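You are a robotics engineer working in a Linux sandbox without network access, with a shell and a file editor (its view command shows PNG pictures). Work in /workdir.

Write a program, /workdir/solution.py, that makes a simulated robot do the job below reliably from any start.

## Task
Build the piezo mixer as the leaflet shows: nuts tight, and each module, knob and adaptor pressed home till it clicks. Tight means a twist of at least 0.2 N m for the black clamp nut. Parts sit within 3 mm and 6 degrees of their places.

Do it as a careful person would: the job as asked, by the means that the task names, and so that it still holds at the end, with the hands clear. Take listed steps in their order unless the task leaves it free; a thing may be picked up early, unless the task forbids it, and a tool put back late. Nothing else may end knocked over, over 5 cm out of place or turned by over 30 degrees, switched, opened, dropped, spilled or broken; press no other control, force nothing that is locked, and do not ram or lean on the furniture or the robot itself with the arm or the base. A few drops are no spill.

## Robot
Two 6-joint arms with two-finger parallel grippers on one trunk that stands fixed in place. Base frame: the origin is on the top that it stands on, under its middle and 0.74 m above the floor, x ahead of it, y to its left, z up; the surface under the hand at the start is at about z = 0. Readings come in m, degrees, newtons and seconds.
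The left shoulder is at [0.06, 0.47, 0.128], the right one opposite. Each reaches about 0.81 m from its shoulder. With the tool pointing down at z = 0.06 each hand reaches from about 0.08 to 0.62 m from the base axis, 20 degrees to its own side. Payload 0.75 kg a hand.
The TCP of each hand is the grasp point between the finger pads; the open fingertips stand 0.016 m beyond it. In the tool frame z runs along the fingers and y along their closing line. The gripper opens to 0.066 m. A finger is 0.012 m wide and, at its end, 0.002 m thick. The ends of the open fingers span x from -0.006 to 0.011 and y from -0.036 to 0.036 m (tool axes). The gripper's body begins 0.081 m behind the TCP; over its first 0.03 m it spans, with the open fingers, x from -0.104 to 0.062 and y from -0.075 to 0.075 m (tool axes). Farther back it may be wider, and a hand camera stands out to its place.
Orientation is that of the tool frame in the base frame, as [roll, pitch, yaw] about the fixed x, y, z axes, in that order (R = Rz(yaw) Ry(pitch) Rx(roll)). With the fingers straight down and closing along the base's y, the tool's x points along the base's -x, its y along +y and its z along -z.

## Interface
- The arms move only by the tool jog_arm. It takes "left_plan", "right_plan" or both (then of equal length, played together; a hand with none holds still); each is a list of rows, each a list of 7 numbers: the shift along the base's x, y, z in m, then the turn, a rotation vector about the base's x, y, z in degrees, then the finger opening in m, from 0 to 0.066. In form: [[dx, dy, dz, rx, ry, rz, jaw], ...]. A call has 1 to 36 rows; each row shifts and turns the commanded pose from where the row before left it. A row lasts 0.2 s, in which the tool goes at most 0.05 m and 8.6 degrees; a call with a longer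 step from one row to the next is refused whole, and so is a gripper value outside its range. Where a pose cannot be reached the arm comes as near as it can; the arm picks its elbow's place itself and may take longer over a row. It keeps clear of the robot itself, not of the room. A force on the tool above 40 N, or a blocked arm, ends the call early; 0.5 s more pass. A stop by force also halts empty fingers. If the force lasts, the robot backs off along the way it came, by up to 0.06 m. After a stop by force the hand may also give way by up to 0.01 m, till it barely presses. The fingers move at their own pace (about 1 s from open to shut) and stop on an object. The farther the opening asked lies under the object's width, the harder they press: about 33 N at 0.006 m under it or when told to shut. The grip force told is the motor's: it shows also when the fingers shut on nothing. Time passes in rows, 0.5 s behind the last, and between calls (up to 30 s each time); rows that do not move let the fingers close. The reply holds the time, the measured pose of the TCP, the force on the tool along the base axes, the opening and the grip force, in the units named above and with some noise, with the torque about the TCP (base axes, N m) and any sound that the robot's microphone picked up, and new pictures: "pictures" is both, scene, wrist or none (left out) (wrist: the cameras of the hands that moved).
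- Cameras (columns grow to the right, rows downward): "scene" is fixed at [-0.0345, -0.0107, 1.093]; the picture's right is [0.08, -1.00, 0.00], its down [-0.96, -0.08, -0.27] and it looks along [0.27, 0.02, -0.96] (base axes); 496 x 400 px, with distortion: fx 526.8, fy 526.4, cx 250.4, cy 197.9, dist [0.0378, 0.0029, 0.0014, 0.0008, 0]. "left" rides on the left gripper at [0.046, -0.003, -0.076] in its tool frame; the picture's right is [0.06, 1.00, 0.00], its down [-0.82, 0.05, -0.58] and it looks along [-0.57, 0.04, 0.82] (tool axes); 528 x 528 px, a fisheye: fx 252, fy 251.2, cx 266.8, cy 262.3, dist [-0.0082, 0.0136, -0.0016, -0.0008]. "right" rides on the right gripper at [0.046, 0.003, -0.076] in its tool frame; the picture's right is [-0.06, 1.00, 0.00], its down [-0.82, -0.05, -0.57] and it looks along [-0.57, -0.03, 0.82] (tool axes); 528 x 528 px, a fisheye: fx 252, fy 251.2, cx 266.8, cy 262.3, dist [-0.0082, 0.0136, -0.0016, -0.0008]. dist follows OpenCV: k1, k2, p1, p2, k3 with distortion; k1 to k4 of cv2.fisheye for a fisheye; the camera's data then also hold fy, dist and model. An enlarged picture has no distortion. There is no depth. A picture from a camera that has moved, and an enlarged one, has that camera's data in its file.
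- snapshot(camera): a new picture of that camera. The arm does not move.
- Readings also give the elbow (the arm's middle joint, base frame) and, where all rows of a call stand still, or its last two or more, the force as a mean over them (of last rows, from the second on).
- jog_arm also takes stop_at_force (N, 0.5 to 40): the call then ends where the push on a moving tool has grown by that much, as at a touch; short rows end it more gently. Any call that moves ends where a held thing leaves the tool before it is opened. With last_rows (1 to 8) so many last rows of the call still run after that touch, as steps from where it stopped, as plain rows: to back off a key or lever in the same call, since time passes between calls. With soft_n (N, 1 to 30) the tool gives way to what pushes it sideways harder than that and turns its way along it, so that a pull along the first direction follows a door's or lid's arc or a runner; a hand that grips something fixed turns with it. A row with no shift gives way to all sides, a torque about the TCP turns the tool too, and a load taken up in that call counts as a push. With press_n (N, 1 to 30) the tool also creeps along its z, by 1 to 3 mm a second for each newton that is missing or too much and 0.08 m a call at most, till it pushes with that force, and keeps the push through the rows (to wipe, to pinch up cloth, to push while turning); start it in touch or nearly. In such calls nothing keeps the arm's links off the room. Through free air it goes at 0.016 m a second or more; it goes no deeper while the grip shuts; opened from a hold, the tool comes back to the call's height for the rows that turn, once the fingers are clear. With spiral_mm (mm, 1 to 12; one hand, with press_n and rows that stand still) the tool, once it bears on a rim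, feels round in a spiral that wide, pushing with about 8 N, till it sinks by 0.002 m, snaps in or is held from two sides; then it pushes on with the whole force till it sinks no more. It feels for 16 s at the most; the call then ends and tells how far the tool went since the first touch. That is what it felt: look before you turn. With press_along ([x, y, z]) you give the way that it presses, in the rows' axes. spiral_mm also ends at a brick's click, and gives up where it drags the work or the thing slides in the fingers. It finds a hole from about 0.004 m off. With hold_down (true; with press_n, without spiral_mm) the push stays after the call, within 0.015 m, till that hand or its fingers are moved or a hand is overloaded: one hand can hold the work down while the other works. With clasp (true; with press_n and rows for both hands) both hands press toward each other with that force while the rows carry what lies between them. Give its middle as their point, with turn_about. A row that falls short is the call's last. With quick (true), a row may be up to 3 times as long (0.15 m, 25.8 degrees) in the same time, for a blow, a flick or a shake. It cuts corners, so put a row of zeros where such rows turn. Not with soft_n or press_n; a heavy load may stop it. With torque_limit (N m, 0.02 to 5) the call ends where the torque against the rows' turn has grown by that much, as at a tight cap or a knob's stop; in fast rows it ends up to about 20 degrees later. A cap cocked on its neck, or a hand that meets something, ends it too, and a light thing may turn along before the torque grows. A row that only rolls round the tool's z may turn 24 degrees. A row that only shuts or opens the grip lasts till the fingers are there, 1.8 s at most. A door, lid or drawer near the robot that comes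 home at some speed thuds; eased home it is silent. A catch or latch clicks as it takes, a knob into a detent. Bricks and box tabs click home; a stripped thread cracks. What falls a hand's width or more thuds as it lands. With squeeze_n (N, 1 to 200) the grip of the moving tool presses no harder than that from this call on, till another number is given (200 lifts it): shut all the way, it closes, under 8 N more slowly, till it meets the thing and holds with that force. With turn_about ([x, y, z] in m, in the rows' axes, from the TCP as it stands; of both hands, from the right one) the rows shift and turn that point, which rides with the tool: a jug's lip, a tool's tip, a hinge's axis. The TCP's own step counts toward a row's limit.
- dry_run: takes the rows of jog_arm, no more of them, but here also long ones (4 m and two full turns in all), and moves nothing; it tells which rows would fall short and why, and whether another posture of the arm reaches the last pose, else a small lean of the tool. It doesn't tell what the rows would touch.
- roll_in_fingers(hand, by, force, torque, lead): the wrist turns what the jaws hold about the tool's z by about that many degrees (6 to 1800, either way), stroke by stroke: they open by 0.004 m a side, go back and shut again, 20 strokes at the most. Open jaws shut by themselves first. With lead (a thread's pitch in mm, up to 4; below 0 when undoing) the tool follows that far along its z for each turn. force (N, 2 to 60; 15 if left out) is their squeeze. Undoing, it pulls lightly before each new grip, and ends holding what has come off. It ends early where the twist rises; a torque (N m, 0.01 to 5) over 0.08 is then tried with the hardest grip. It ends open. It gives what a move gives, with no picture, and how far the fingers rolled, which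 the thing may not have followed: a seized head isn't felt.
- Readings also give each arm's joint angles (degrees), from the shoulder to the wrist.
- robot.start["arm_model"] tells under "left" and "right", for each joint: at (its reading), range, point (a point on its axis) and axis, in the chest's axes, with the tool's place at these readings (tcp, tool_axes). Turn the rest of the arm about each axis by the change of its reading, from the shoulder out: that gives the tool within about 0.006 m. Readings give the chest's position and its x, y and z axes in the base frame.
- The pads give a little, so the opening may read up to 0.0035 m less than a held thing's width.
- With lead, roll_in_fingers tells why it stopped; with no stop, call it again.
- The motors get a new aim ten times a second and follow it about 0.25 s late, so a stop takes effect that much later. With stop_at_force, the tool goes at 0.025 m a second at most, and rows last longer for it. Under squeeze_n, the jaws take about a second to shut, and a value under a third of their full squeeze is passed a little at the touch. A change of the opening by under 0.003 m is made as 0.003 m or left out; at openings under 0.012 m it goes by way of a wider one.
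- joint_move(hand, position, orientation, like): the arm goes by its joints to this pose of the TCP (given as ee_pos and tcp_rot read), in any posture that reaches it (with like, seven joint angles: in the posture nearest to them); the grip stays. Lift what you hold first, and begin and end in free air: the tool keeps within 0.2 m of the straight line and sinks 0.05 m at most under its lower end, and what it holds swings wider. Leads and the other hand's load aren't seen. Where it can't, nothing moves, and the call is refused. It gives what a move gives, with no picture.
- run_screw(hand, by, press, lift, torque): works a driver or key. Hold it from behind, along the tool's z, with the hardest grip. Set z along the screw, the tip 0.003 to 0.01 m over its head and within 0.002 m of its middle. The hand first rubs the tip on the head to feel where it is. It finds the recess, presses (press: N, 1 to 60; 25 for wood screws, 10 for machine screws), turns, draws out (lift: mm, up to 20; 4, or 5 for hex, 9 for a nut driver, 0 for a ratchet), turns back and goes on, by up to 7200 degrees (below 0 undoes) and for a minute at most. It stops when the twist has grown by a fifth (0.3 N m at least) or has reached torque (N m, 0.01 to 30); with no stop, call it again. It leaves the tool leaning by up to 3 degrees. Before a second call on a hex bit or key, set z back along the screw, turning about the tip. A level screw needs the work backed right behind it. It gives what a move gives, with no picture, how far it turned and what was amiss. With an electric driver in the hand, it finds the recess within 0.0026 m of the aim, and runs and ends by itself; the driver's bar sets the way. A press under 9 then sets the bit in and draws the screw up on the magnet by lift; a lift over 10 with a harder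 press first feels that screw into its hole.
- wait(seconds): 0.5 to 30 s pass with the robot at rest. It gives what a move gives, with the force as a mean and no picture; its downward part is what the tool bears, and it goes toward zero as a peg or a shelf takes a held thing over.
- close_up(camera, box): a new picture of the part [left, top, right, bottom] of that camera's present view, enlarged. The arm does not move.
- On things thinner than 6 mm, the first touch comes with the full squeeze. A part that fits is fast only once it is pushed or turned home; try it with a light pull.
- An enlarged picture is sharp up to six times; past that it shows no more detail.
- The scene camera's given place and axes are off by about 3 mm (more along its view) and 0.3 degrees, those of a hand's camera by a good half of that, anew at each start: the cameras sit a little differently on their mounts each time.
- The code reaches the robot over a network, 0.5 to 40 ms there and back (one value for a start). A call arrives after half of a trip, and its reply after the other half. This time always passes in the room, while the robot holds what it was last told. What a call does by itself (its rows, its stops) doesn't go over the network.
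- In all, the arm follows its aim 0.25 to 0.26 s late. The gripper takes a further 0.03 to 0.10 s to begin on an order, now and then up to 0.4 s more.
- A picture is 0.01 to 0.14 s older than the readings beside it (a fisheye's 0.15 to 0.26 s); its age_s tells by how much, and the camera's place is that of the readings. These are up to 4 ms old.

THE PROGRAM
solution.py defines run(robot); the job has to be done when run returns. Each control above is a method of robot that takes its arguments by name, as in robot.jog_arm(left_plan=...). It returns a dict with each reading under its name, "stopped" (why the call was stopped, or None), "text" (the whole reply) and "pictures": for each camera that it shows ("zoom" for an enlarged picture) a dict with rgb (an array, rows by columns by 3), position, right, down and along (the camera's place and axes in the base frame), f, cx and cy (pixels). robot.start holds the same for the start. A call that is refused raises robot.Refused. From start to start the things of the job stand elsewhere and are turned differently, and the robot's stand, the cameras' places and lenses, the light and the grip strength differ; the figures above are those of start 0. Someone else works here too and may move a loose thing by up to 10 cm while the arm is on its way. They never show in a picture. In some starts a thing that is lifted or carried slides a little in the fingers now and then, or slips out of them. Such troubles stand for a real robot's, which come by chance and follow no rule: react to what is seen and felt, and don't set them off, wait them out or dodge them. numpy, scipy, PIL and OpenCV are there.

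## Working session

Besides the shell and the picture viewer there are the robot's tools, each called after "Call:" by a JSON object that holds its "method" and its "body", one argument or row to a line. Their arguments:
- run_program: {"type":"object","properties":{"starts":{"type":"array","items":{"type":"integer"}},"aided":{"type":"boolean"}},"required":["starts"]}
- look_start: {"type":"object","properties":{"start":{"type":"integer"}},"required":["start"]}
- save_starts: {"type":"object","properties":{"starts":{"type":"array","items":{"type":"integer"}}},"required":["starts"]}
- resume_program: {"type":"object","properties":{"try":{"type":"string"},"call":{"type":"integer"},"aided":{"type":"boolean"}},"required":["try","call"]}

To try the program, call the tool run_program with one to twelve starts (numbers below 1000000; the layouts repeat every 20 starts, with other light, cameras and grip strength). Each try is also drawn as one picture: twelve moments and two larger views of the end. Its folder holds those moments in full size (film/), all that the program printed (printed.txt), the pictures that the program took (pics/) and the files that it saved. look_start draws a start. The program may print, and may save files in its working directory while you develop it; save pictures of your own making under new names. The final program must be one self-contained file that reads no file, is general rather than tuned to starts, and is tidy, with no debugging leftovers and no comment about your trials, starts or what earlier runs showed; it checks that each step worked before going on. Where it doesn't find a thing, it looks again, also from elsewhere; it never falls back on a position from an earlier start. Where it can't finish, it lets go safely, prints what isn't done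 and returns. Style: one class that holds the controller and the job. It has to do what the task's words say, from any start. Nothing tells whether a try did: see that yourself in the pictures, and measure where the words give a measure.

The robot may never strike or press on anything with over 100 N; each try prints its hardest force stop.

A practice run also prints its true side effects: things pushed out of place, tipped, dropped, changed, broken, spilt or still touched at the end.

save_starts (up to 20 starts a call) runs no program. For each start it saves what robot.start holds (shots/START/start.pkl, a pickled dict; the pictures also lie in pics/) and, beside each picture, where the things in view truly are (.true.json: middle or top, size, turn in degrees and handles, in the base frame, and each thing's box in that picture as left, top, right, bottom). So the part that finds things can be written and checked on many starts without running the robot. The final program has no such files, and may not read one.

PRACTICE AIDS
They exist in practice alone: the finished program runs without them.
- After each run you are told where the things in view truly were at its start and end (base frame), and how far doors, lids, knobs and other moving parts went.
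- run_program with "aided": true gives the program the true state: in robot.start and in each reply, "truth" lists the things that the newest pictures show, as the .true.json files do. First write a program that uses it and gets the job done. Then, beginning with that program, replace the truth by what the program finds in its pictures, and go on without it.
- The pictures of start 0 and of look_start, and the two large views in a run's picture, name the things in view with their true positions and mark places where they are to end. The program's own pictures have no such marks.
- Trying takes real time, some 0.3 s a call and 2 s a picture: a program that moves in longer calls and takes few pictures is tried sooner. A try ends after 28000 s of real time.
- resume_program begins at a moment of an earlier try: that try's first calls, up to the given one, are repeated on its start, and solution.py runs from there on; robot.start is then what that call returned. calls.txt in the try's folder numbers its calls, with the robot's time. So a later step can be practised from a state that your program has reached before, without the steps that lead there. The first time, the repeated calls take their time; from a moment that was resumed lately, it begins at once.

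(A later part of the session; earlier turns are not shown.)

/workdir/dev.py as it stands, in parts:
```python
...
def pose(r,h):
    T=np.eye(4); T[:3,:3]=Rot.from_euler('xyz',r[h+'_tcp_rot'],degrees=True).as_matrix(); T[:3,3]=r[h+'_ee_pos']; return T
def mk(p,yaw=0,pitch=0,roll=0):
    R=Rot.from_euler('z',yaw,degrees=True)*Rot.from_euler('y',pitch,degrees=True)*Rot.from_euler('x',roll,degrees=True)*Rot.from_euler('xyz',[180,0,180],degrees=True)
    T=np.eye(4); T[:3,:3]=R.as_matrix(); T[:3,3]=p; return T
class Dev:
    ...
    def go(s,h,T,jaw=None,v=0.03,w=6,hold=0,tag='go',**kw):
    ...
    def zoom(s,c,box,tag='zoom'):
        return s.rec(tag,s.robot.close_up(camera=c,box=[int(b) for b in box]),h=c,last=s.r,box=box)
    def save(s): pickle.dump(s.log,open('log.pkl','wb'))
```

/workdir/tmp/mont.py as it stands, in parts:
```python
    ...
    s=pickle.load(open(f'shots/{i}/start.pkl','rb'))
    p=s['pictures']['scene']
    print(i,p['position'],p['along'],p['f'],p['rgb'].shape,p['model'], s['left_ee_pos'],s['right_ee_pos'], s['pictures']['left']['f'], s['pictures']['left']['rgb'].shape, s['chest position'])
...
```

View /workdir/tmp/m.png

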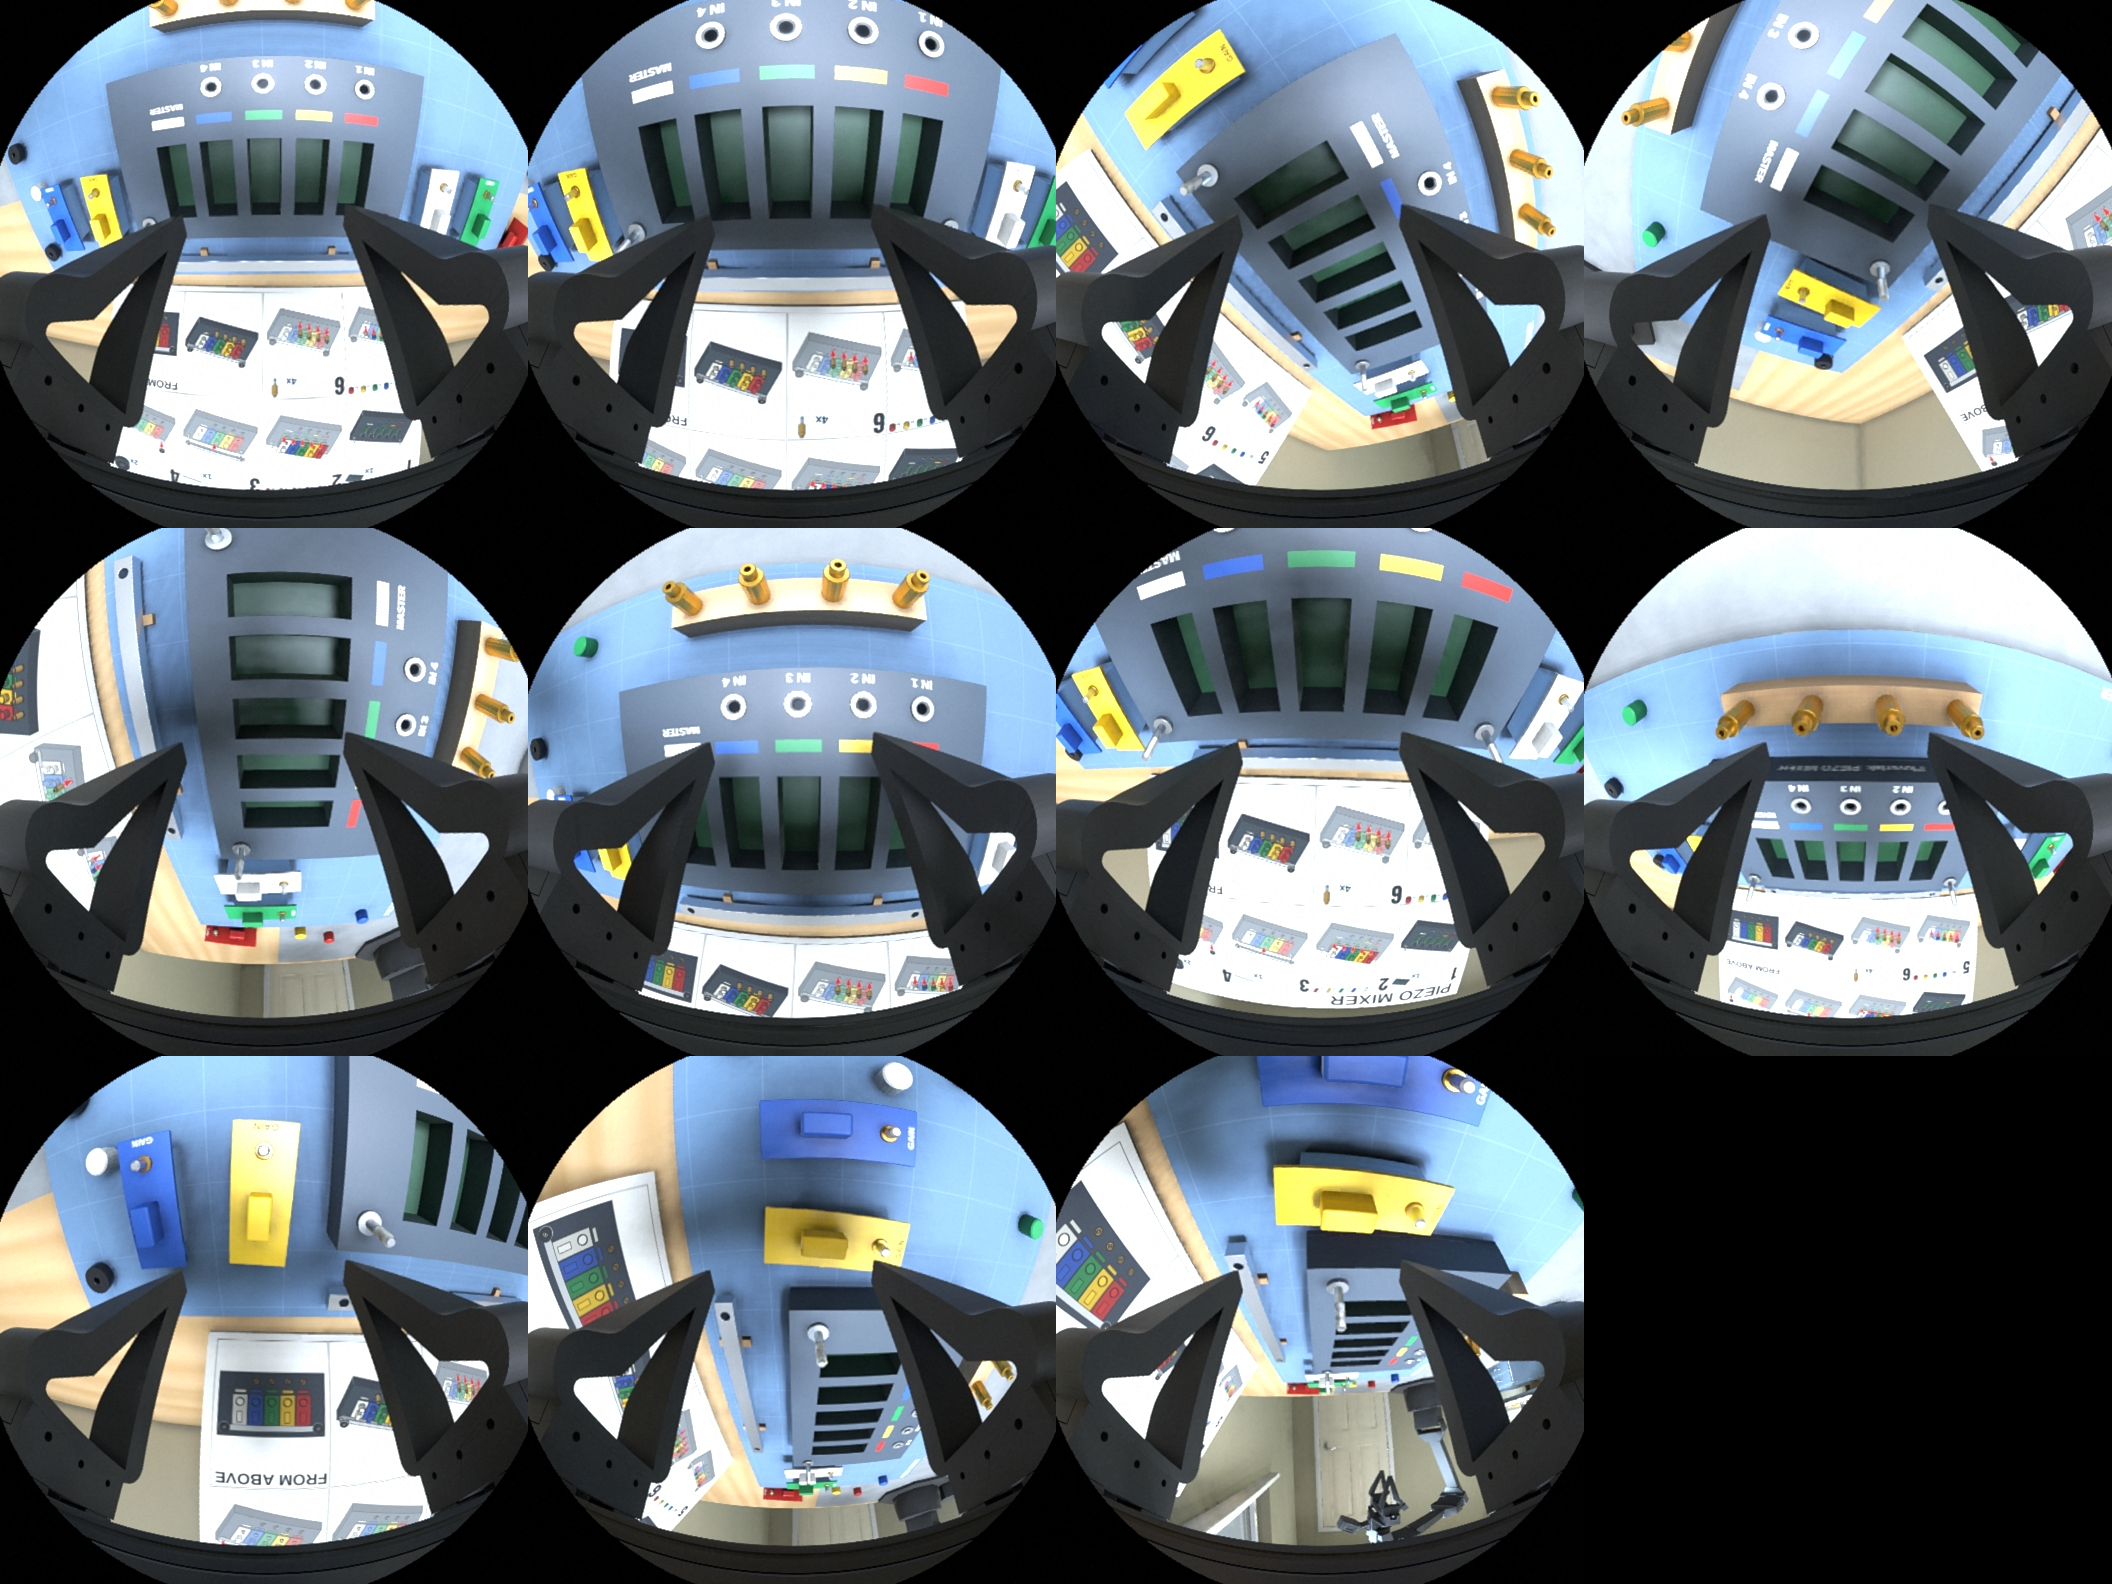

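```bash
cd /workdir; cat > kin.py <<'E'
import numpy as np
from scipy.spatial.transform import Rotation as Rot
L1=np.hypot(.3,.06); A1=np.arctan2(.06,.3); L2=.3; L3=.1997
def Rz(a): c,s=np.cos(a),np.sin(a); return np.array([[c,-s,0],[s,c,0],[0,0,1]])
def Ry(a): c,s=np.cos(a),np.sin(a); return np.array([[c,0,s],[0,1,0],[-s,0,c]])
def Rx(a): c,s=np.cos(a),np.sin(a); return np.array([[1,0,0],[0,c,-s],[0,s,c]])
SH={'left':np.array([.06,.47,.128]),'right':np.array([.06,-.47,.128])}
def fk(h,q):
    "canonical: q0 about +z, q3,q5 about +link z"
    R=Rz(q[0]); p=SH[h]+R@Ry(q[1]+A1)@[0,0,L1]
    R=R@Ry(q[1]+q[2]); p=p+R@[0,0,L2]
    R=R@Rz(q[3])@Ry(q[4])@Rz(q[5]); p=p+R@[0,0,L3]
    T=np.eye(4); T[:3,:3]=R; T[:3,3]=p; return T
def ik(h,T):
    w=T[:3,3]-L3*T[:3,2]-SH[h]; q0=np.arctan2(w[1],w[0]); r=np.hypot(w[0],w[1]); d=np.hypot(r,w[2])
    c=(d*d-L1*L1-L2*L2)/(2*L1*L2)
    if abs(c)>1: return None
    e=np.arccos(c); a=np.arctan2(r,w[2])-np.arctan2(L2*np.sin(e),L1+L2*np.cos(e))
    q1=a-A1; q2=e+A1
    M=(Rz(q0)@Ry(q1+q2)).T@T[:3,:3]
    return np.array([q0,q1,q2,np.arctan2(M[1,2],M[0,2]),np.arccos(M[2,2]),np.arctan2(M[2,1],-M[2,0])])
E
cat > tmp/j.py <<'E'
import sys; sys.path.insert(0,'/workdir')
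from dev import *; from kin import *
np.set_printoptions(precision=2,suppress=True,linewidth=200)
L=pickle.load(open('runs/005_start4/log.pkl','rb'))
for i,l in enumerate(L):
    if l['tag'] in('go','wait') and i>0:
        qm=np.degrees(ik('right',pose(l['r'],'right'))); qc=np.degrees(ik('right',l['cmd']['right']))
        if i<8 or i%2 or i>75: print(i,qm,qc-qm, l['r']['right_joint angles'] if i>90 else '')
import json
p=json.load(open('runs/003_start7/pics/006_zoom.json'))
def bp(u,v,z):
    d=np.array(p['along'])+np.array(p['right'])*(u-p['cx'])/p['f']+np.array(p['down'])*(v-p['cy'])/p['f']
    return np.array(p['position'])+d*(z-p['position'][2])/d[2]
for n,(u,v) in dict(TL=(128,1210),TR=(619,1325),BL=(52,1501),BR=(553,1622),s1tl=(193,1269),s1tr=(242,1281),s1bl=(160,1394),s5tr=(533,1350),s5br=(506,1478),red_tl=(152,1424),red_br=(199,1451),w_br=(496,1523),j1=(163,1482),j4=(385,1536),st1=(151,1250),st2=(580,1353)).items():
    print(n,bp(u/1.4,(v-1103)/1.4,0.04)*1000)
E
python3 tmp/j.py
```

```text
1 [56.47 26.06 64.41  0.05 88.73 56.46] [ 0.17  1.26 -0.34 -0.05 -0.12  0.17] 
2 [56.48 26.26 64.43  0.08 88.64 56.48] [ 0.15  1.06 -0.36 -0.08 -0.04  0.16] 
3 [56.52 26.33 64.37  0.03 88.72 56.52] [ 0.11  0.99 -0.3  -0.03 -0.11  0.11] 
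4 [56.53 26.38 64.37  0.11 88.73 56.53] [ 0.1   0.94 -0.3  -0.11 -0.12  0.11] 
5 [56.54 26.47 64.48  0.05 88.62 56.54] [ 0.09  0.86 -0.41 -0.05 -0.01  0.09] 
6 [56.54 26.47 64.48  0.05 88.62 56.54] [-0.01  0.99 -0.62 -0.05  0.08 -0.  ] 
7 [56.57 26.48 64.56  0.05 88.51 56.57] [-0.13  1.1  -0.92 -0.05  0.26 -0.13] 
9 [56.52 26.71 64.33 -0.   88.6  56.52] [-0.28  1.14 -1.12  0.    0.34 -0.28] 
11 [56.28 26.84 64.1   0.05 88.62 56.38] [-0.23  1.27 -1.32 -0.05  0.49 -0.33] 
13 [56.08 27.21 63.73  0.06 88.62 56.18] [-0.22  1.18 -1.4  -0.06  0.67 -0.32] 
15 [55.83 27.48 63.24  0.03 88.7  55.93] [-0.16  1.17 -1.36 -0.03  0.77 -0.26] 
17 [55.82 27.51 63.17  0.03 88.74 55.92] [ 0.04  0.87 -0.84 -0.03  0.55 -0.06] 
19 [55.89 27.41 63.57  0.06 88.58 55.99] [ 0.16  0.7  -0.79 -0.06  0.53  0.06] 
21 [56.13 27.48 63.86  0.06 88.57 56.12] [ 0.12  0.36 -0.65 -0.06  0.37  0.12] 
23 [56.25 27.47 64.2   0.03 88.47 56.25] [ 0.19  0.12 -0.55 -0.03  0.3   0.19] 
25 [56.51 27.43 64.81  0.03 88.26 56.51] [ 0.12 -0.11 -0.74 -0.03  0.35  0.12] 
27 [56.67 27.36 65.14  0.06 88.14 56.77] [ 0.16 -0.29 -0.65 -0.06  0.31  0.06] 
29 [56.89 27.42 65.53  0.07 88.05 56.98] [ 0.13 -0.61 -0.62 -0.07  0.23  0.04] 
31 [56.94 27.41 65.36  0.04 88.09 57.04] [ 0.21 -0.21 -1.1  -0.04  0.45  0.12] 
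33 [57.07 27.37 64.56  0.03 88.2  57.17] [ 0.21  0.23 -0.94 -0.03  0.58  0.11] 
35 [57.15 27.33 64.18  0.05 88.4  57.25] [ 0.25  0.66 -1.23 -0.05  0.64  0.15] 
37 [57.32 27.33 63.54  0.02 88.54 57.41] [ 0.21  1.07 -1.25 -0.02  0.76  0.12] 
39 [57.53 27.67 62.82  0.01 88.93 57.63] [ 0.12  1.15 -1.2  -0.01  0.64  0.02] 
41 [57.55 27.68 62.83  0.01 88.92 57.65] [-0.02  0.73 -0.53 -0.01  0.39 -0.12] 
43 [57.52 27.67 63.19  0.02 88.92 57.62] [-0.11  0.32 -0.23 -0.02  0.13 -0.21] 
45 [57.39 27.72 63.9   0.06 88.66 57.49] [-0.12 -0.12 -0.29 -0.06  0.13 -0.21] 
47 [57.32 27.69 64.63  0.01 88.4  57.42] [-0.17 -0.49 -0.36 -0.01  0.13 -0.27] 
49 [57.17 27.67 65.13  0.07 88.2  57.26] [-0.14 -0.86 -0.23 -0.07  0.09 -0.24] 
51 [57.12 27.42 66.08 -0.01 87.8  57.22] [-0.23 -1.   -0.55  0.01  0.24 -0.32] 
53 [57.   26.97 66.83 -0.01 87.5  57.1 ] [-0.23 -0.94 -0.67  0.01  0.3  -0.33] 
55 [56.92 26.94 66.83 -0.01 87.53 57.02] [-0.15 -0.91 -1.03  0.01  0.64 -0.25] 
57 [56.85 26.84 66.67  0.07 87.85 56.94] [-0.08 -0.83 -1.22 -0.07  0.69 -0.17] 
59 [56.87 26.81 66.22 -0.01 88.28 56.96] [-0.1  -0.81 -1.14  0.01  0.65 -0.2 ] 
61 [56.84 26.81 65.85  0.04 88.56 56.93] [-0.07 -0.82 -1.14 -0.04  0.74 -0.16] 
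63 [56.84 26.81 65.32  0.04 89.09 56.94] [-0.08 -0.82 -0.99 -0.04  0.59 -0.17] 
65 [56.85 26.72 65.22  0.01 89.15 56.95] [-0.08 -0.73 -0.51 -0.01  0.15 -0.18] 
67 [56.85 26.64 65.45  0.04 88.77 56.94] [-0.08 -0.65 -0.37 -0.04  0.16 -0.18] 
69 [56.88 26.69 65.82 -0.02 88.44 56.98] [-0.12 -0.68 -0.37  0.02  0.11 -0.21] 
71 [56.82 26.6  66.14  0.04 88.13 56.92] [-0.05 -0.58 -0.33 -0.04  0.05 -0.15] 
73 [56.85 26.57 66.57  0.04 87.72 56.94] [-0.08 -0.53 -0.41 -0.04  0.08 -0.17] 
75 [56.84 26.52 66.9   0.01 87.31 56.94] [-0.08 -0.46 -0.39 -0.01  0.12 -0.17] 
76 [56.88 26.52 67.16  0.01 87.04 56.98] [-0.11 -0.45 -0.48 -0.01  0.21 -0.21] 
77 [56.88 26.52 67.15  0.01 87.06 56.98] [-0.11 -0.44 -0.29 -0.01  0.   -0.21] 
78 [57.71 30.54 57.98  0.01 90.9  57.81] [ 0.17  0.94 -0.83 -0.01  0.47  0.07] 
81 [55.32 34.87 61.43 -0.01 82.84 55.42] [-0.23  1.51 -1.27  0.01  0.61 -0.32] 
84 [53.4  22.46 81.4   1.14 77.79 -7.04] [ 0.48 -1.06 -0.14 -1.14 -0.44  0.92] 
87 [ 54.15  21.98  81.88  -1.12  77.62 114.32] [-0.27 -0.58 -0.62  1.12 -0.27 -0.44] 
90 [ 54.5   36.23  58.03   1.39  86.73 -35.4 ] [ 0.6  -0.09  0.66 -1.39 -1.55  0.49] 
93 [54.46 38.41 57.83 15.96 96.91 54.79] [-0.1  -1.   -1.01  0.32  0.52  0.03] [54.5, 38.5, 0.0, 57.7, 16.0, 97.0, 54.8]
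96 [ 61.59  28.85  74.12 -18.42  69.81  66.53] [ 0.09 -0.83 -1.19 -0.24  0.45  0.14] [61.6, 28.9, 0.0, 74.0, -18.4, 69.9, 66.4]
99 [72.21 21.01 83.55 -0.84 76.34 72.42] [-0.25 -0.73 -0.54  0.84  0.38 -0.46] [72.2, 21.1, 0.0, 83.5, -0.8, 76.4, 72.4]
102 [38.44 16.41 91.86  0.12 71.39 38.5 ] [ 0.02  1.57 -1.35 -0.12  0.12 -0.05] [38.4, 16.5, 0.0, 91.7, 0.1, 71.5, 38.4]
105 [ 37.89  17.53  90.41   1.42  73.16 -52.44] [ 0.57  0.45  0.11 -1.42 -1.65  0.9 ] [37.9, 17.6, 0.0, 90.3, 1.4, 73.2, -52.5]
108 [ 26.07  11.81 106.18  34.38  55.85 -82.4 ] [ 0.52 -1.19  0.77 -0.43 -2.66  0.45] [26.1, 11.9, 0.0, 106.1, 34.3, 55.9, -82.3]
TL [446.78 137.11  40.  ]
TR [ 447.09 -107.49   40.  ]
BL [297.46 136.14  40.  ]
BR [ 297.71 -106.93   40.  ]
s1tl [425.18  99.02  40.  ]
s1tr [424.98  74.48  40.  ]
s1bl [360.6   99.22  40.  ]
s5tr [424.89 -69.83  40.  ]
s5br [360.07 -70.71  40.  ]
red_tl [345.32  99.3   40.  ]
red_br [337.85  74.28  40.  ]
w_br [337.6  -70.78  40.  ]
j1 [319.05  87.24  40.  ]
j4 [318.87 -21.14  40.  ]
st1 [429.65 121.18  40.  ]
st2 [428.86 -92.11  40.  ]
```

```bash
cd /workdir; cat >> dev.py <<'E'
def camT(p):
    T=np.eye(4); T[:3,0]=p['right']; T[:3,1]=p['down']; T[:3,2]=p['along']; T[:3,3]=p['position']
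    u,_,vt=np.linalg.svd(T[:3,:3]); T[:3,:3]=u@vt; return T
def boxat(d,h,P,rad):
    p0=d.robot.start['pictures'][h]
    C=camT(p0)
    if h!='scene': C=pose(d.r,h)@np.linalg.inv(pose(d.robot.start,h))@C
    c=(np.linalg.inv(C)@[*P,1])[:3]; r=np.hypot(c[0],c[1]); th=np.arctan2(r,c[2]) if h!='scene' else r/c[2]
    u,v=p0['cx']+p0['f']*th*c[0]/r,p0['cy']+p0['f']*th*c[1]/r
    w=max(44,p0['f']*rad/np.linalg.norm(c))
    u=np.clip(u,w,p0['rgb'].shape[1]-w); v=np.clip(v,w,p0['rgb'].shape[0]-w)
    return [u-w,v-w,u+w,v+w]
E
cat > solution.py <<'E'
import sys,os; sys.path.insert(0,'/workdir')
from dev import *
def run(robot):
    d=Dev(robot)
    def view(h,P,yaw,pitch,dist,rad,tag):
        T=mk(P,yaw,pitch); T[:3,3]-=T[:3,2]*dist-T[:3,0]*-0.01
        U=d.cmd[h].copy(); U[2,3]=max(U[2,3],0.16); d.go(h,U)
        U=T.copy(); U[2,3]=max(U[2,3],0.16); d.go(h,U)
        d.go(h,T,hold=2); d.zoom(h,boxat(d,h,P,rad),tag=tag)
    g=[0.383,0.23,0.025]
    for yaw,pitch in[(0,0),(-90,0),(90,0),(-60,-25)]: view('left',g,yaw,pitch,0.07,0.06,'green')
    for yaw,pitch in[(0,0),(-90,0),(90,0),(180,0)]: view('left',[0.138,0.221,0.009],yaw if yaw<180 else -140,pitch,0.05,0.025,'knob')
    view('left',[0.209,0.254,0.018],0,0,0.05,0.025,'knob')
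    view('left',[0.199,0.076,0.055],0,-10,0.05,0.03,'adaptor')
    view('left',[0.38,0.116,0.055],0,-20,0.05,0.03,'stud')
    d.go('left',mk([0.3,0.3,0.2]))
    view('right',[0.532,-0.345,0.007],0,0,0.05,0.025,'nut')
    for yaw,pitch in[(0,-20),(90,-25)]: view('right',[0.37,-0.155,0.032],yaw,pitch,0.06,0.06,'yellow')
    view('right',[0.35,-0.06,0.04],0,10,0.05,0.05,'slot')
    view('right',[0.27,-0.026,0.04],0,0,0.07,0.025,'jack')
    d.save()
E
cat > tmp/mz.py <<'E'
import sys,pickle,cv2,numpy as np
L=pickle.load(open(sys.argv[1]+'/log.pkl','rb'))
a=[]
for l in L:
    if 'box' in l and (len(sys.argv)<3 or l['tag'] in sys.argv[2:]):
        im=np.zeros((528,528,3),np.uint8); z=l['r']['pictures']['zoom']['rgb']; im[:z.shape[0],:z.shape[1]]=z
        cv2.putText(im,f"{len(a)} {l['tag']}",(5,20),0,0.7,(255,0,255),2); a.append(im)
while len(a)%4: a.append(a[0]*0)
m=np.vstack([np.hstack(a[i:i+4]) for i in range(0,len(a),4)])
cv2.imwrite('/workdir/tmp/m.png',cv2.resize(m,None,fx=0.85,fy=0.85,interpolation=cv2.INTER_AREA)[...,::-1])
E
```

```text
(no output)
```

Call:
{"method": "run_program", "body": {
  "starts": [0],
  "aided": true
}}

```text
start 0: the program ran to its end; ended at 94 s after 65 calls; force stops 0; side effects: none; picture: runs/006_start0/film.png
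truly, at the start (base frame, m): locking bar middle [0.448, 0.01, 0.021], turned -90.0 degrees; red module middle [0.4, 0.361, 0.023], turned 120.0 degrees; yellow module middle [0.37, -0.155, 0.032], turned -94.0 degrees; green module middle [0.383, 0.23, 0.025], turned -93.0 degrees; blue module middle [0.376, -0.214, 0.025], turned -83.0 degrees; white module middle [0.496, 0.285, 0.019], turned 0.0 degrees; red gain knob middle [0.138, 0.221, 0.009], turned -92.0 degrees; yellow gain knob middle [0.209, 0.254, 0.018], turned 142.0 degrees; green gain knob middle [0.25, -0.299, 0.018], turned 130.0 degrees; blue gain knob middle [0.312, 0.194, 0.018], turned -51.0 degrees; white master knob middle [0.253, -0.378, 0.009], turned -55.0 degrees; gold jack adaptor middle [0.199, 0.076, 0.041], turned -88.0 degrees; gold jack adaptor middle [0.199, 0.032, 0.041], turned -89.0 degrees; gold jack adaptor middle [0.199, -0.012, 0.041], turned -91.0 degrees; gold jack adaptor middle [0.199, -0.056, 0.041], turned -91.0 degrees; black clamp nut middle [0.532, -0.345, 0.007], turned 4.0 degrees
truly, at the end (base frame, m): locking bar middle [0.448, 0.01, 0.021], turned -90.0 degrees; red module middle [0.4, 0.361, 0.023], turned 120.0 degrees; yellow module middle [0.37, -0.155, 0.032], turned -94.0 degrees; green module middle [0.383, 0.23, 0.025], turned -93.0 degrees; blue module middle [0.376, -0.214, 0.025], turned -83.0 degrees; white module middle [0.496, 0.285, 0.019], turned 0.0 degrees; red gain knob middle [0.138, 0.221, 0.009], turned -92.0 degrees; yellow gain knob middle [0.209, 0.254, 0.018], turned 142.0 degrees; green gain knob middle [0.25, -0.299, 0.018], turned 130.0 degrees; blue gain knob middle [0.312, 0.194, 0.018], turned -51.0 degrees; white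 master knob middle [0.253, -0.378, 0.009], turned -55.0 degrees; gold jack adaptor middle [0.199, 0.076, 0.041], turned -88.0 degrees; gold jack adaptor middle [0.199, 0.032, 0.041], turned -89.0 degrees; gold jack adaptor middle [0.199, -0.012, 0.041], turned -91.0 degrees; gold jack adaptor middle [0.199, -0.056, 0.041], turned -91.0 degrees; black clamp nut middle [0.532, -0.345, 0.007], turned 4.0 degrees
```

```bash
cd /workdir; python3 tmp/mz.py runs/006_start0
```

```text
(no output)
```

View /workdir/tmp/m.png

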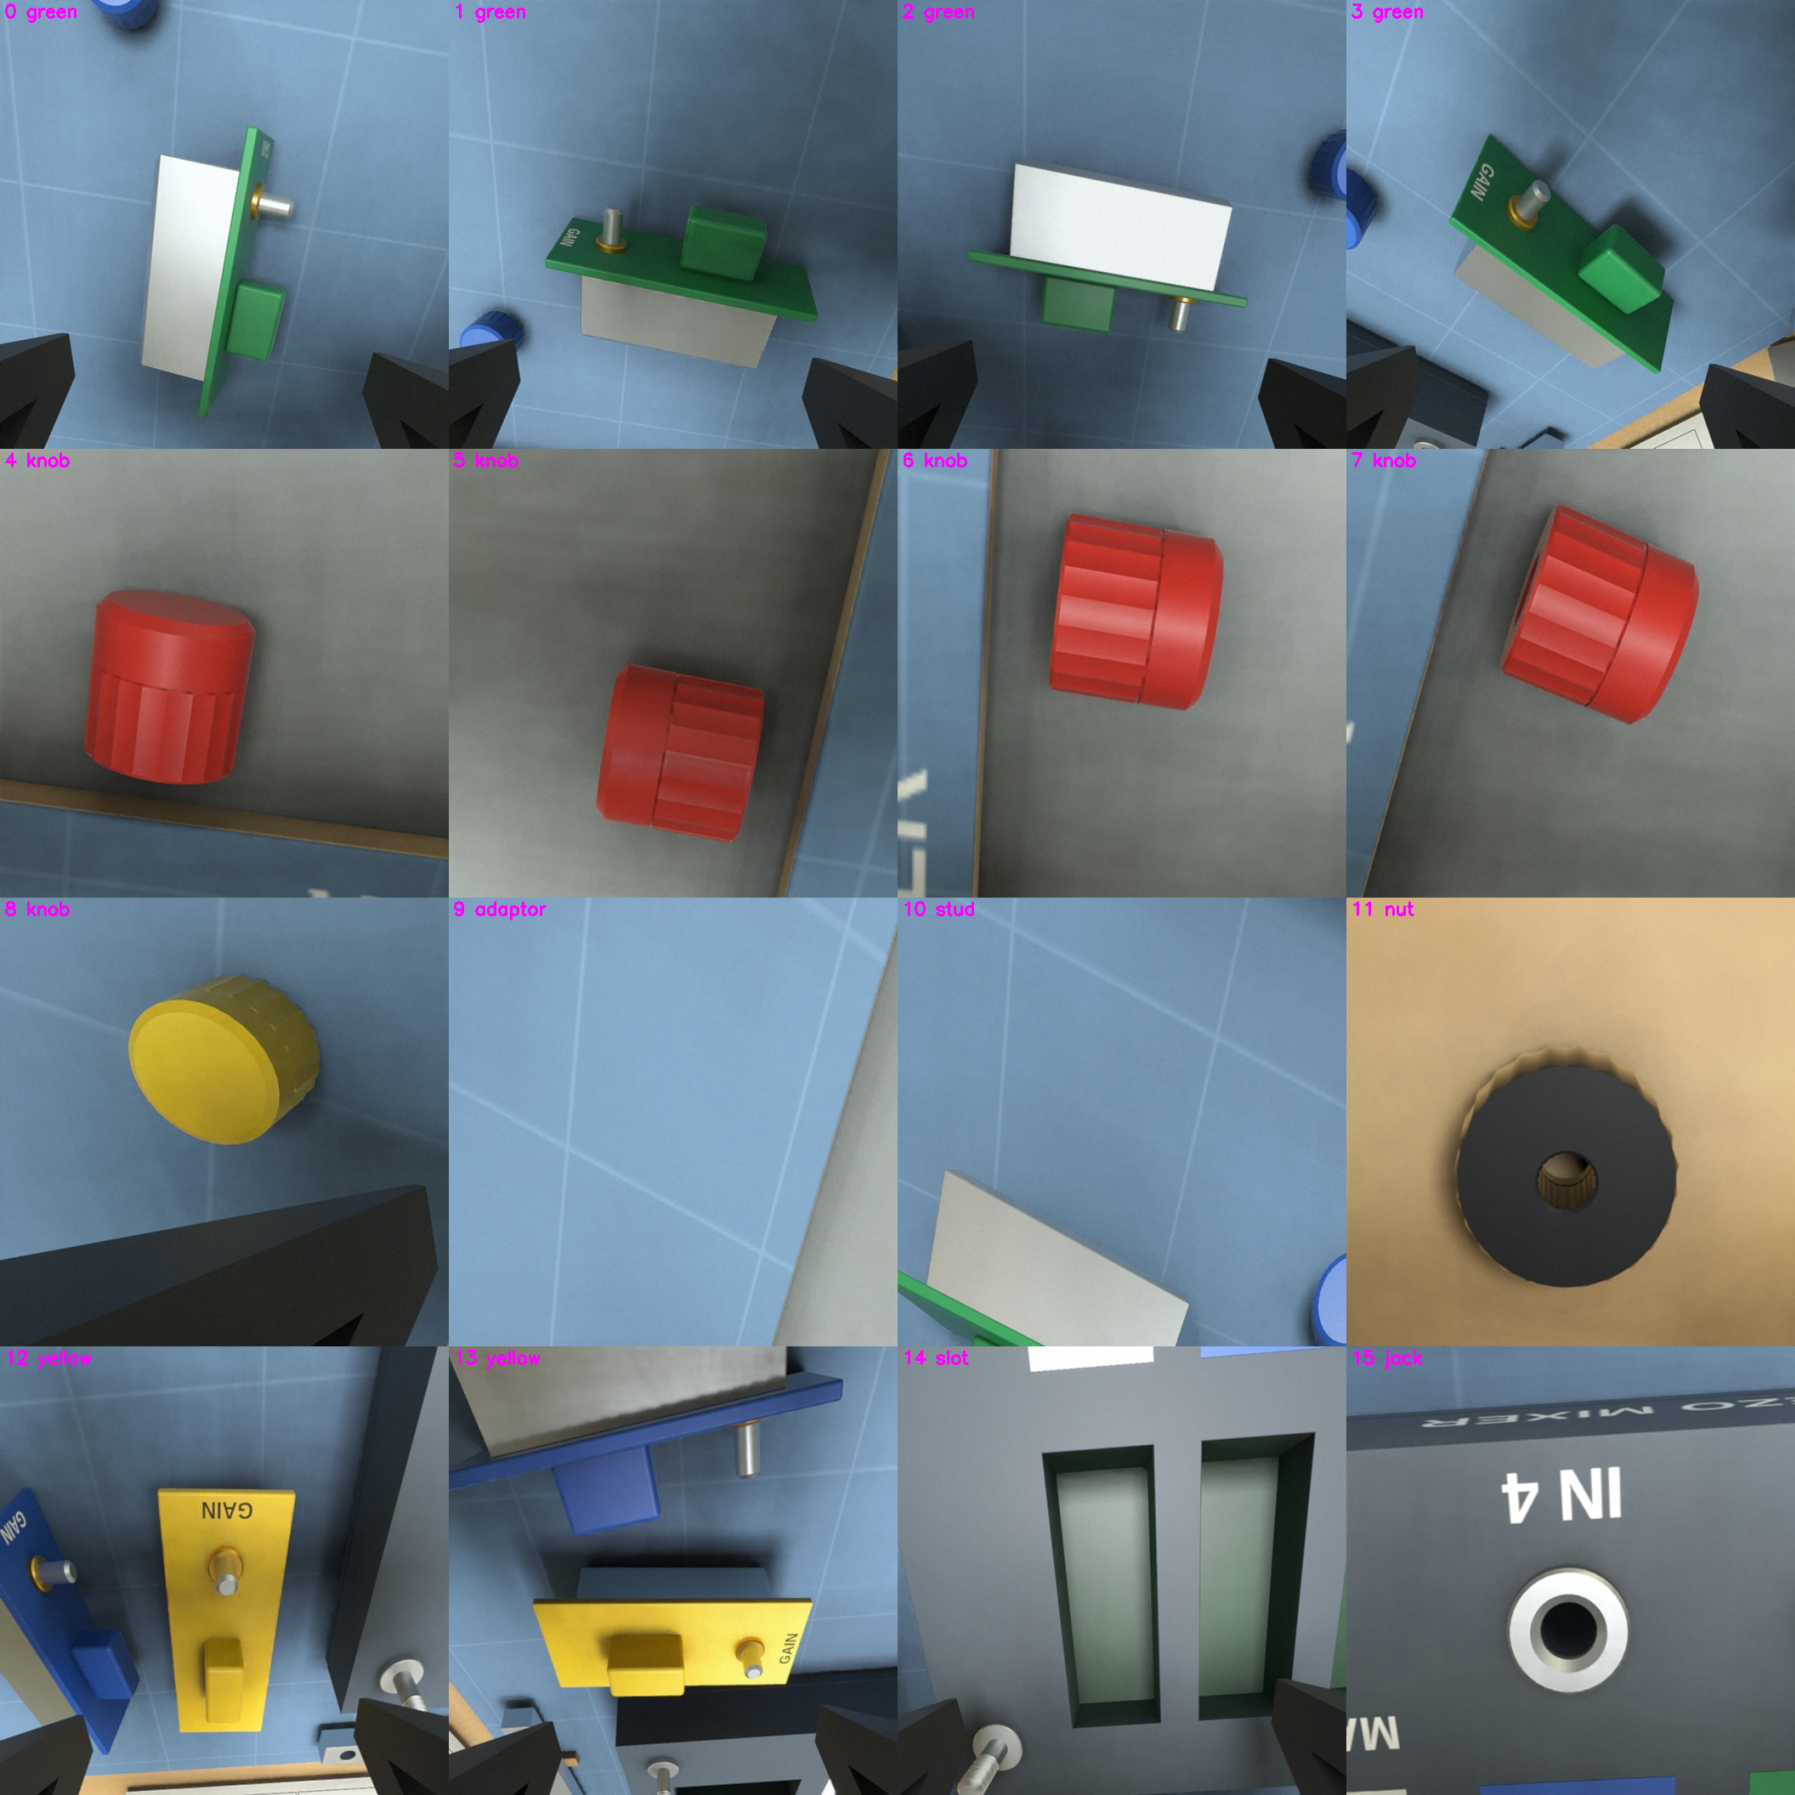

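```bash
cd /workdir; python3 - <<'E'
from dev import *; from kin import *
np.set_printoptions(precision=1,suppress=True,linewidth=200)
L=pickle.load(open('runs/006_start0/log.pkl','rb'))
for i,l in enumerate(L):
    if l['tag']=='go' and l['h']=='left' and 20<i<40:
        P=pose(l['r'],'left');C=l['cmd']['left']
        print(i,(P[:3,3]-C[:3,3])*1000,Rot.from_matrix(P[:3,:3]@C[:3,:3].T).as_rotvec(degrees=True),l['r']['left_joint angles'],[x for x in l['r']['text'].split('\n') if not x.startswith(('left_','right_','chest','t:','truth'))][:4], [k for k in l['r'] if not k.startswith(('left_','right_','chest'))])
E
```

```text
21 [-1.8  5.3  2.7] [-0.   1.   0.4] [72.6, -16.0, 0.0, 119.6, 1.0, 76.8, -17.3] ["left joints allow a turn about the tool's z of: [150.0, -190.0]"] ['stopped', 'text', 't', "left joints allow a turn about the tool's z of", 'truth', 'pictures']
22 [-1.2  1.2  7.7] [-0.9  0.7  0.1] [72.7, -7.9, 0.0, 131.8, 1.2, 55.6, -17.9] ["left joints allow a turn about the tool's z of: [150.0, -190.0]"] ['stopped', 'text', 't', "left joints allow a turn about the tool's z of", 'truth', 'pictures']
24 [-2.2  3.1 -4.3] [ 1.1  1.5 -0.2] [72.7, -14.6, 0.0, 119.7, 1.1, 76.4, -17.9] ["left joints allow a turn about the tool's z of: [150.0, -190.0]"] ['stopped', 'text', 't', "left joints allow a turn about the tool's z of", 'truth', 'pictures']
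25 [-1.9  0.5  1.6] [ 1.8 -0.4 -0.7] [73.0, -17.9, 0.0, 121.5, -0.9, 78.0, 162.5] ["left joints allow a turn about the tool's z of: [330.0, -10.0]"] ['stopped', 'text', 't', "left joints allow a turn about the tool's z of", 'truth', 'pictures']
26 [-2.4  2.6  9.3] [ 0.8 -0.5 -0.3] [72.8, -11.2, 0.0, 134.8, -0.9, 57.0, 162.9] ["left joints allow a turn about the tool's z of: [330.0, -10.0]"] ['stopped', 'text', 't', "left joints allow a turn about the tool's z of", 'truth', 'pictures']
28 [-2.7  3.  -5. ] [ 2.6 -0.1 -0.2] [73.0, -17.6, 0.0, 122.5, -0.9, 77.4, 163.0] ["left joints allow a turn about the tool's z of: [330.0, -10.0]"] ['stopped', 'text', 't', "left joints allow a turn about the tool's z of", 'truth', 'pictures']
29 [ 5.1 18.9 -1.3] [   1.8    2.6 -117.6] [73.0, -17.7, 0.0, 121.9, -0.9, 78.2, 175.6] ['left hand out of reach, approached as far as the arm can: row 3 (row 3: joint 6 at its end (1 is at the shoulder); short by 0.002 m and 5.0 degrees)', "left joints allow a turn about the tool's z of: [350.0, 0.0]"] ['stopped', 'text', 't', 'left hand out of reach, approached as far as the arm can', "left joints allow a turn about the tool's z of", 'truth', 'pictures']
30 [ 5.5 17.8  8.6] [   0.8    0.2 -117.6] [72.8, -11.0, 0.0, 134.8, -0.7, 56.6, 175.5] ["left joints allow a turn about the tool's z of: [350.0, 0.0]"] ['stopped', 'text', 't', "left joints allow a turn about the tool's z of", 'truth', 'pictures']
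32 [ 5.9 20.2 -3.6] [   1.6    2.8 -117.6] [72.7, -17.6, 0.0, 122.3, -0.8, 77.9, 175.2] ["left joints allow a turn about the tool's z of: [350.0, 0.0]"] ['stopped', 'text', 't', "left joints allow a turn about the tool's z of", 'truth', 'pictures']
33 [-80.5 -18.9  -2.3] [  2.   -2.1 103.1] [71.9, -17.7, 0.0, 122.1, -0.5, 78.0, 175.1] ['left hand out of reach, approached as far as the arm can: row 1 (row 1: joint 6 at its end (1 is at the shoulder); short by 0.002 m and 5.0 degrees)', "left joints allow a turn about the tool's z of: [350.0, 0.0]"] ['stopped', 'text', 't', 'left hand out of reach, approached as far as the arm can', "left joints allow a turn about the tool's z of", 'truth', 'pictures']
34 [-79.3 -19.7   6.6] [  0.3  -0.7 103.3] [71.6, -11.8, 0.0, 134.0, -0.5, 58.4, 175.1] ["left joints allow a turn about the tool's z of: [350.0, 0.0]"] ['stopped', 'text', 't', "left joints allow a turn about the tool's z of", 'truth', 'pictures']
36 [-79.4 -17.7  -4.1] [  2.   -2.1 103.5] [71.6, -17.7, 0.0, 122.5, -0.5, 77.7, 175.1] ["left joints allow a turn about the tool's z of: [350.0, 0.0]"] ['stopped', 'text', 't', "left joints allow a turn about the tool's z of", 'truth', 'pictures']
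37 [-60.4 152.7   3.4] [ -8.1   5.9 102.7] [72.0, -17.5, 0.0, 120.8, -0.5, 77.9, 175.1] ['left hand out of reach, approached as far as the arm can: row 1 (row 1: joint 6 at its end (1 is at the shoulder); short by 0.021 m and 2.0 degrees)', "left joints allow a turn about the tool's z of: [350.0, 0.0]"] ['stopped', 'text', 't', 'left hand out of reach, approached as far as the arm can', "left joints allow a turn about the tool's z of", 'truth', 'pictures']
38 [-59.5 149.    6. ] [ -8.8   6.4 102.5] [72.1, -14.0, 0.0, 127.9, -0.5, 66.5, 175.1] ["left joints allow a turn about the tool's z of: [350.0, 0.0]"] ['stopped', 'text', 't', "left joints allow a turn about the tool's z of", 'truth', 'pictures']
```

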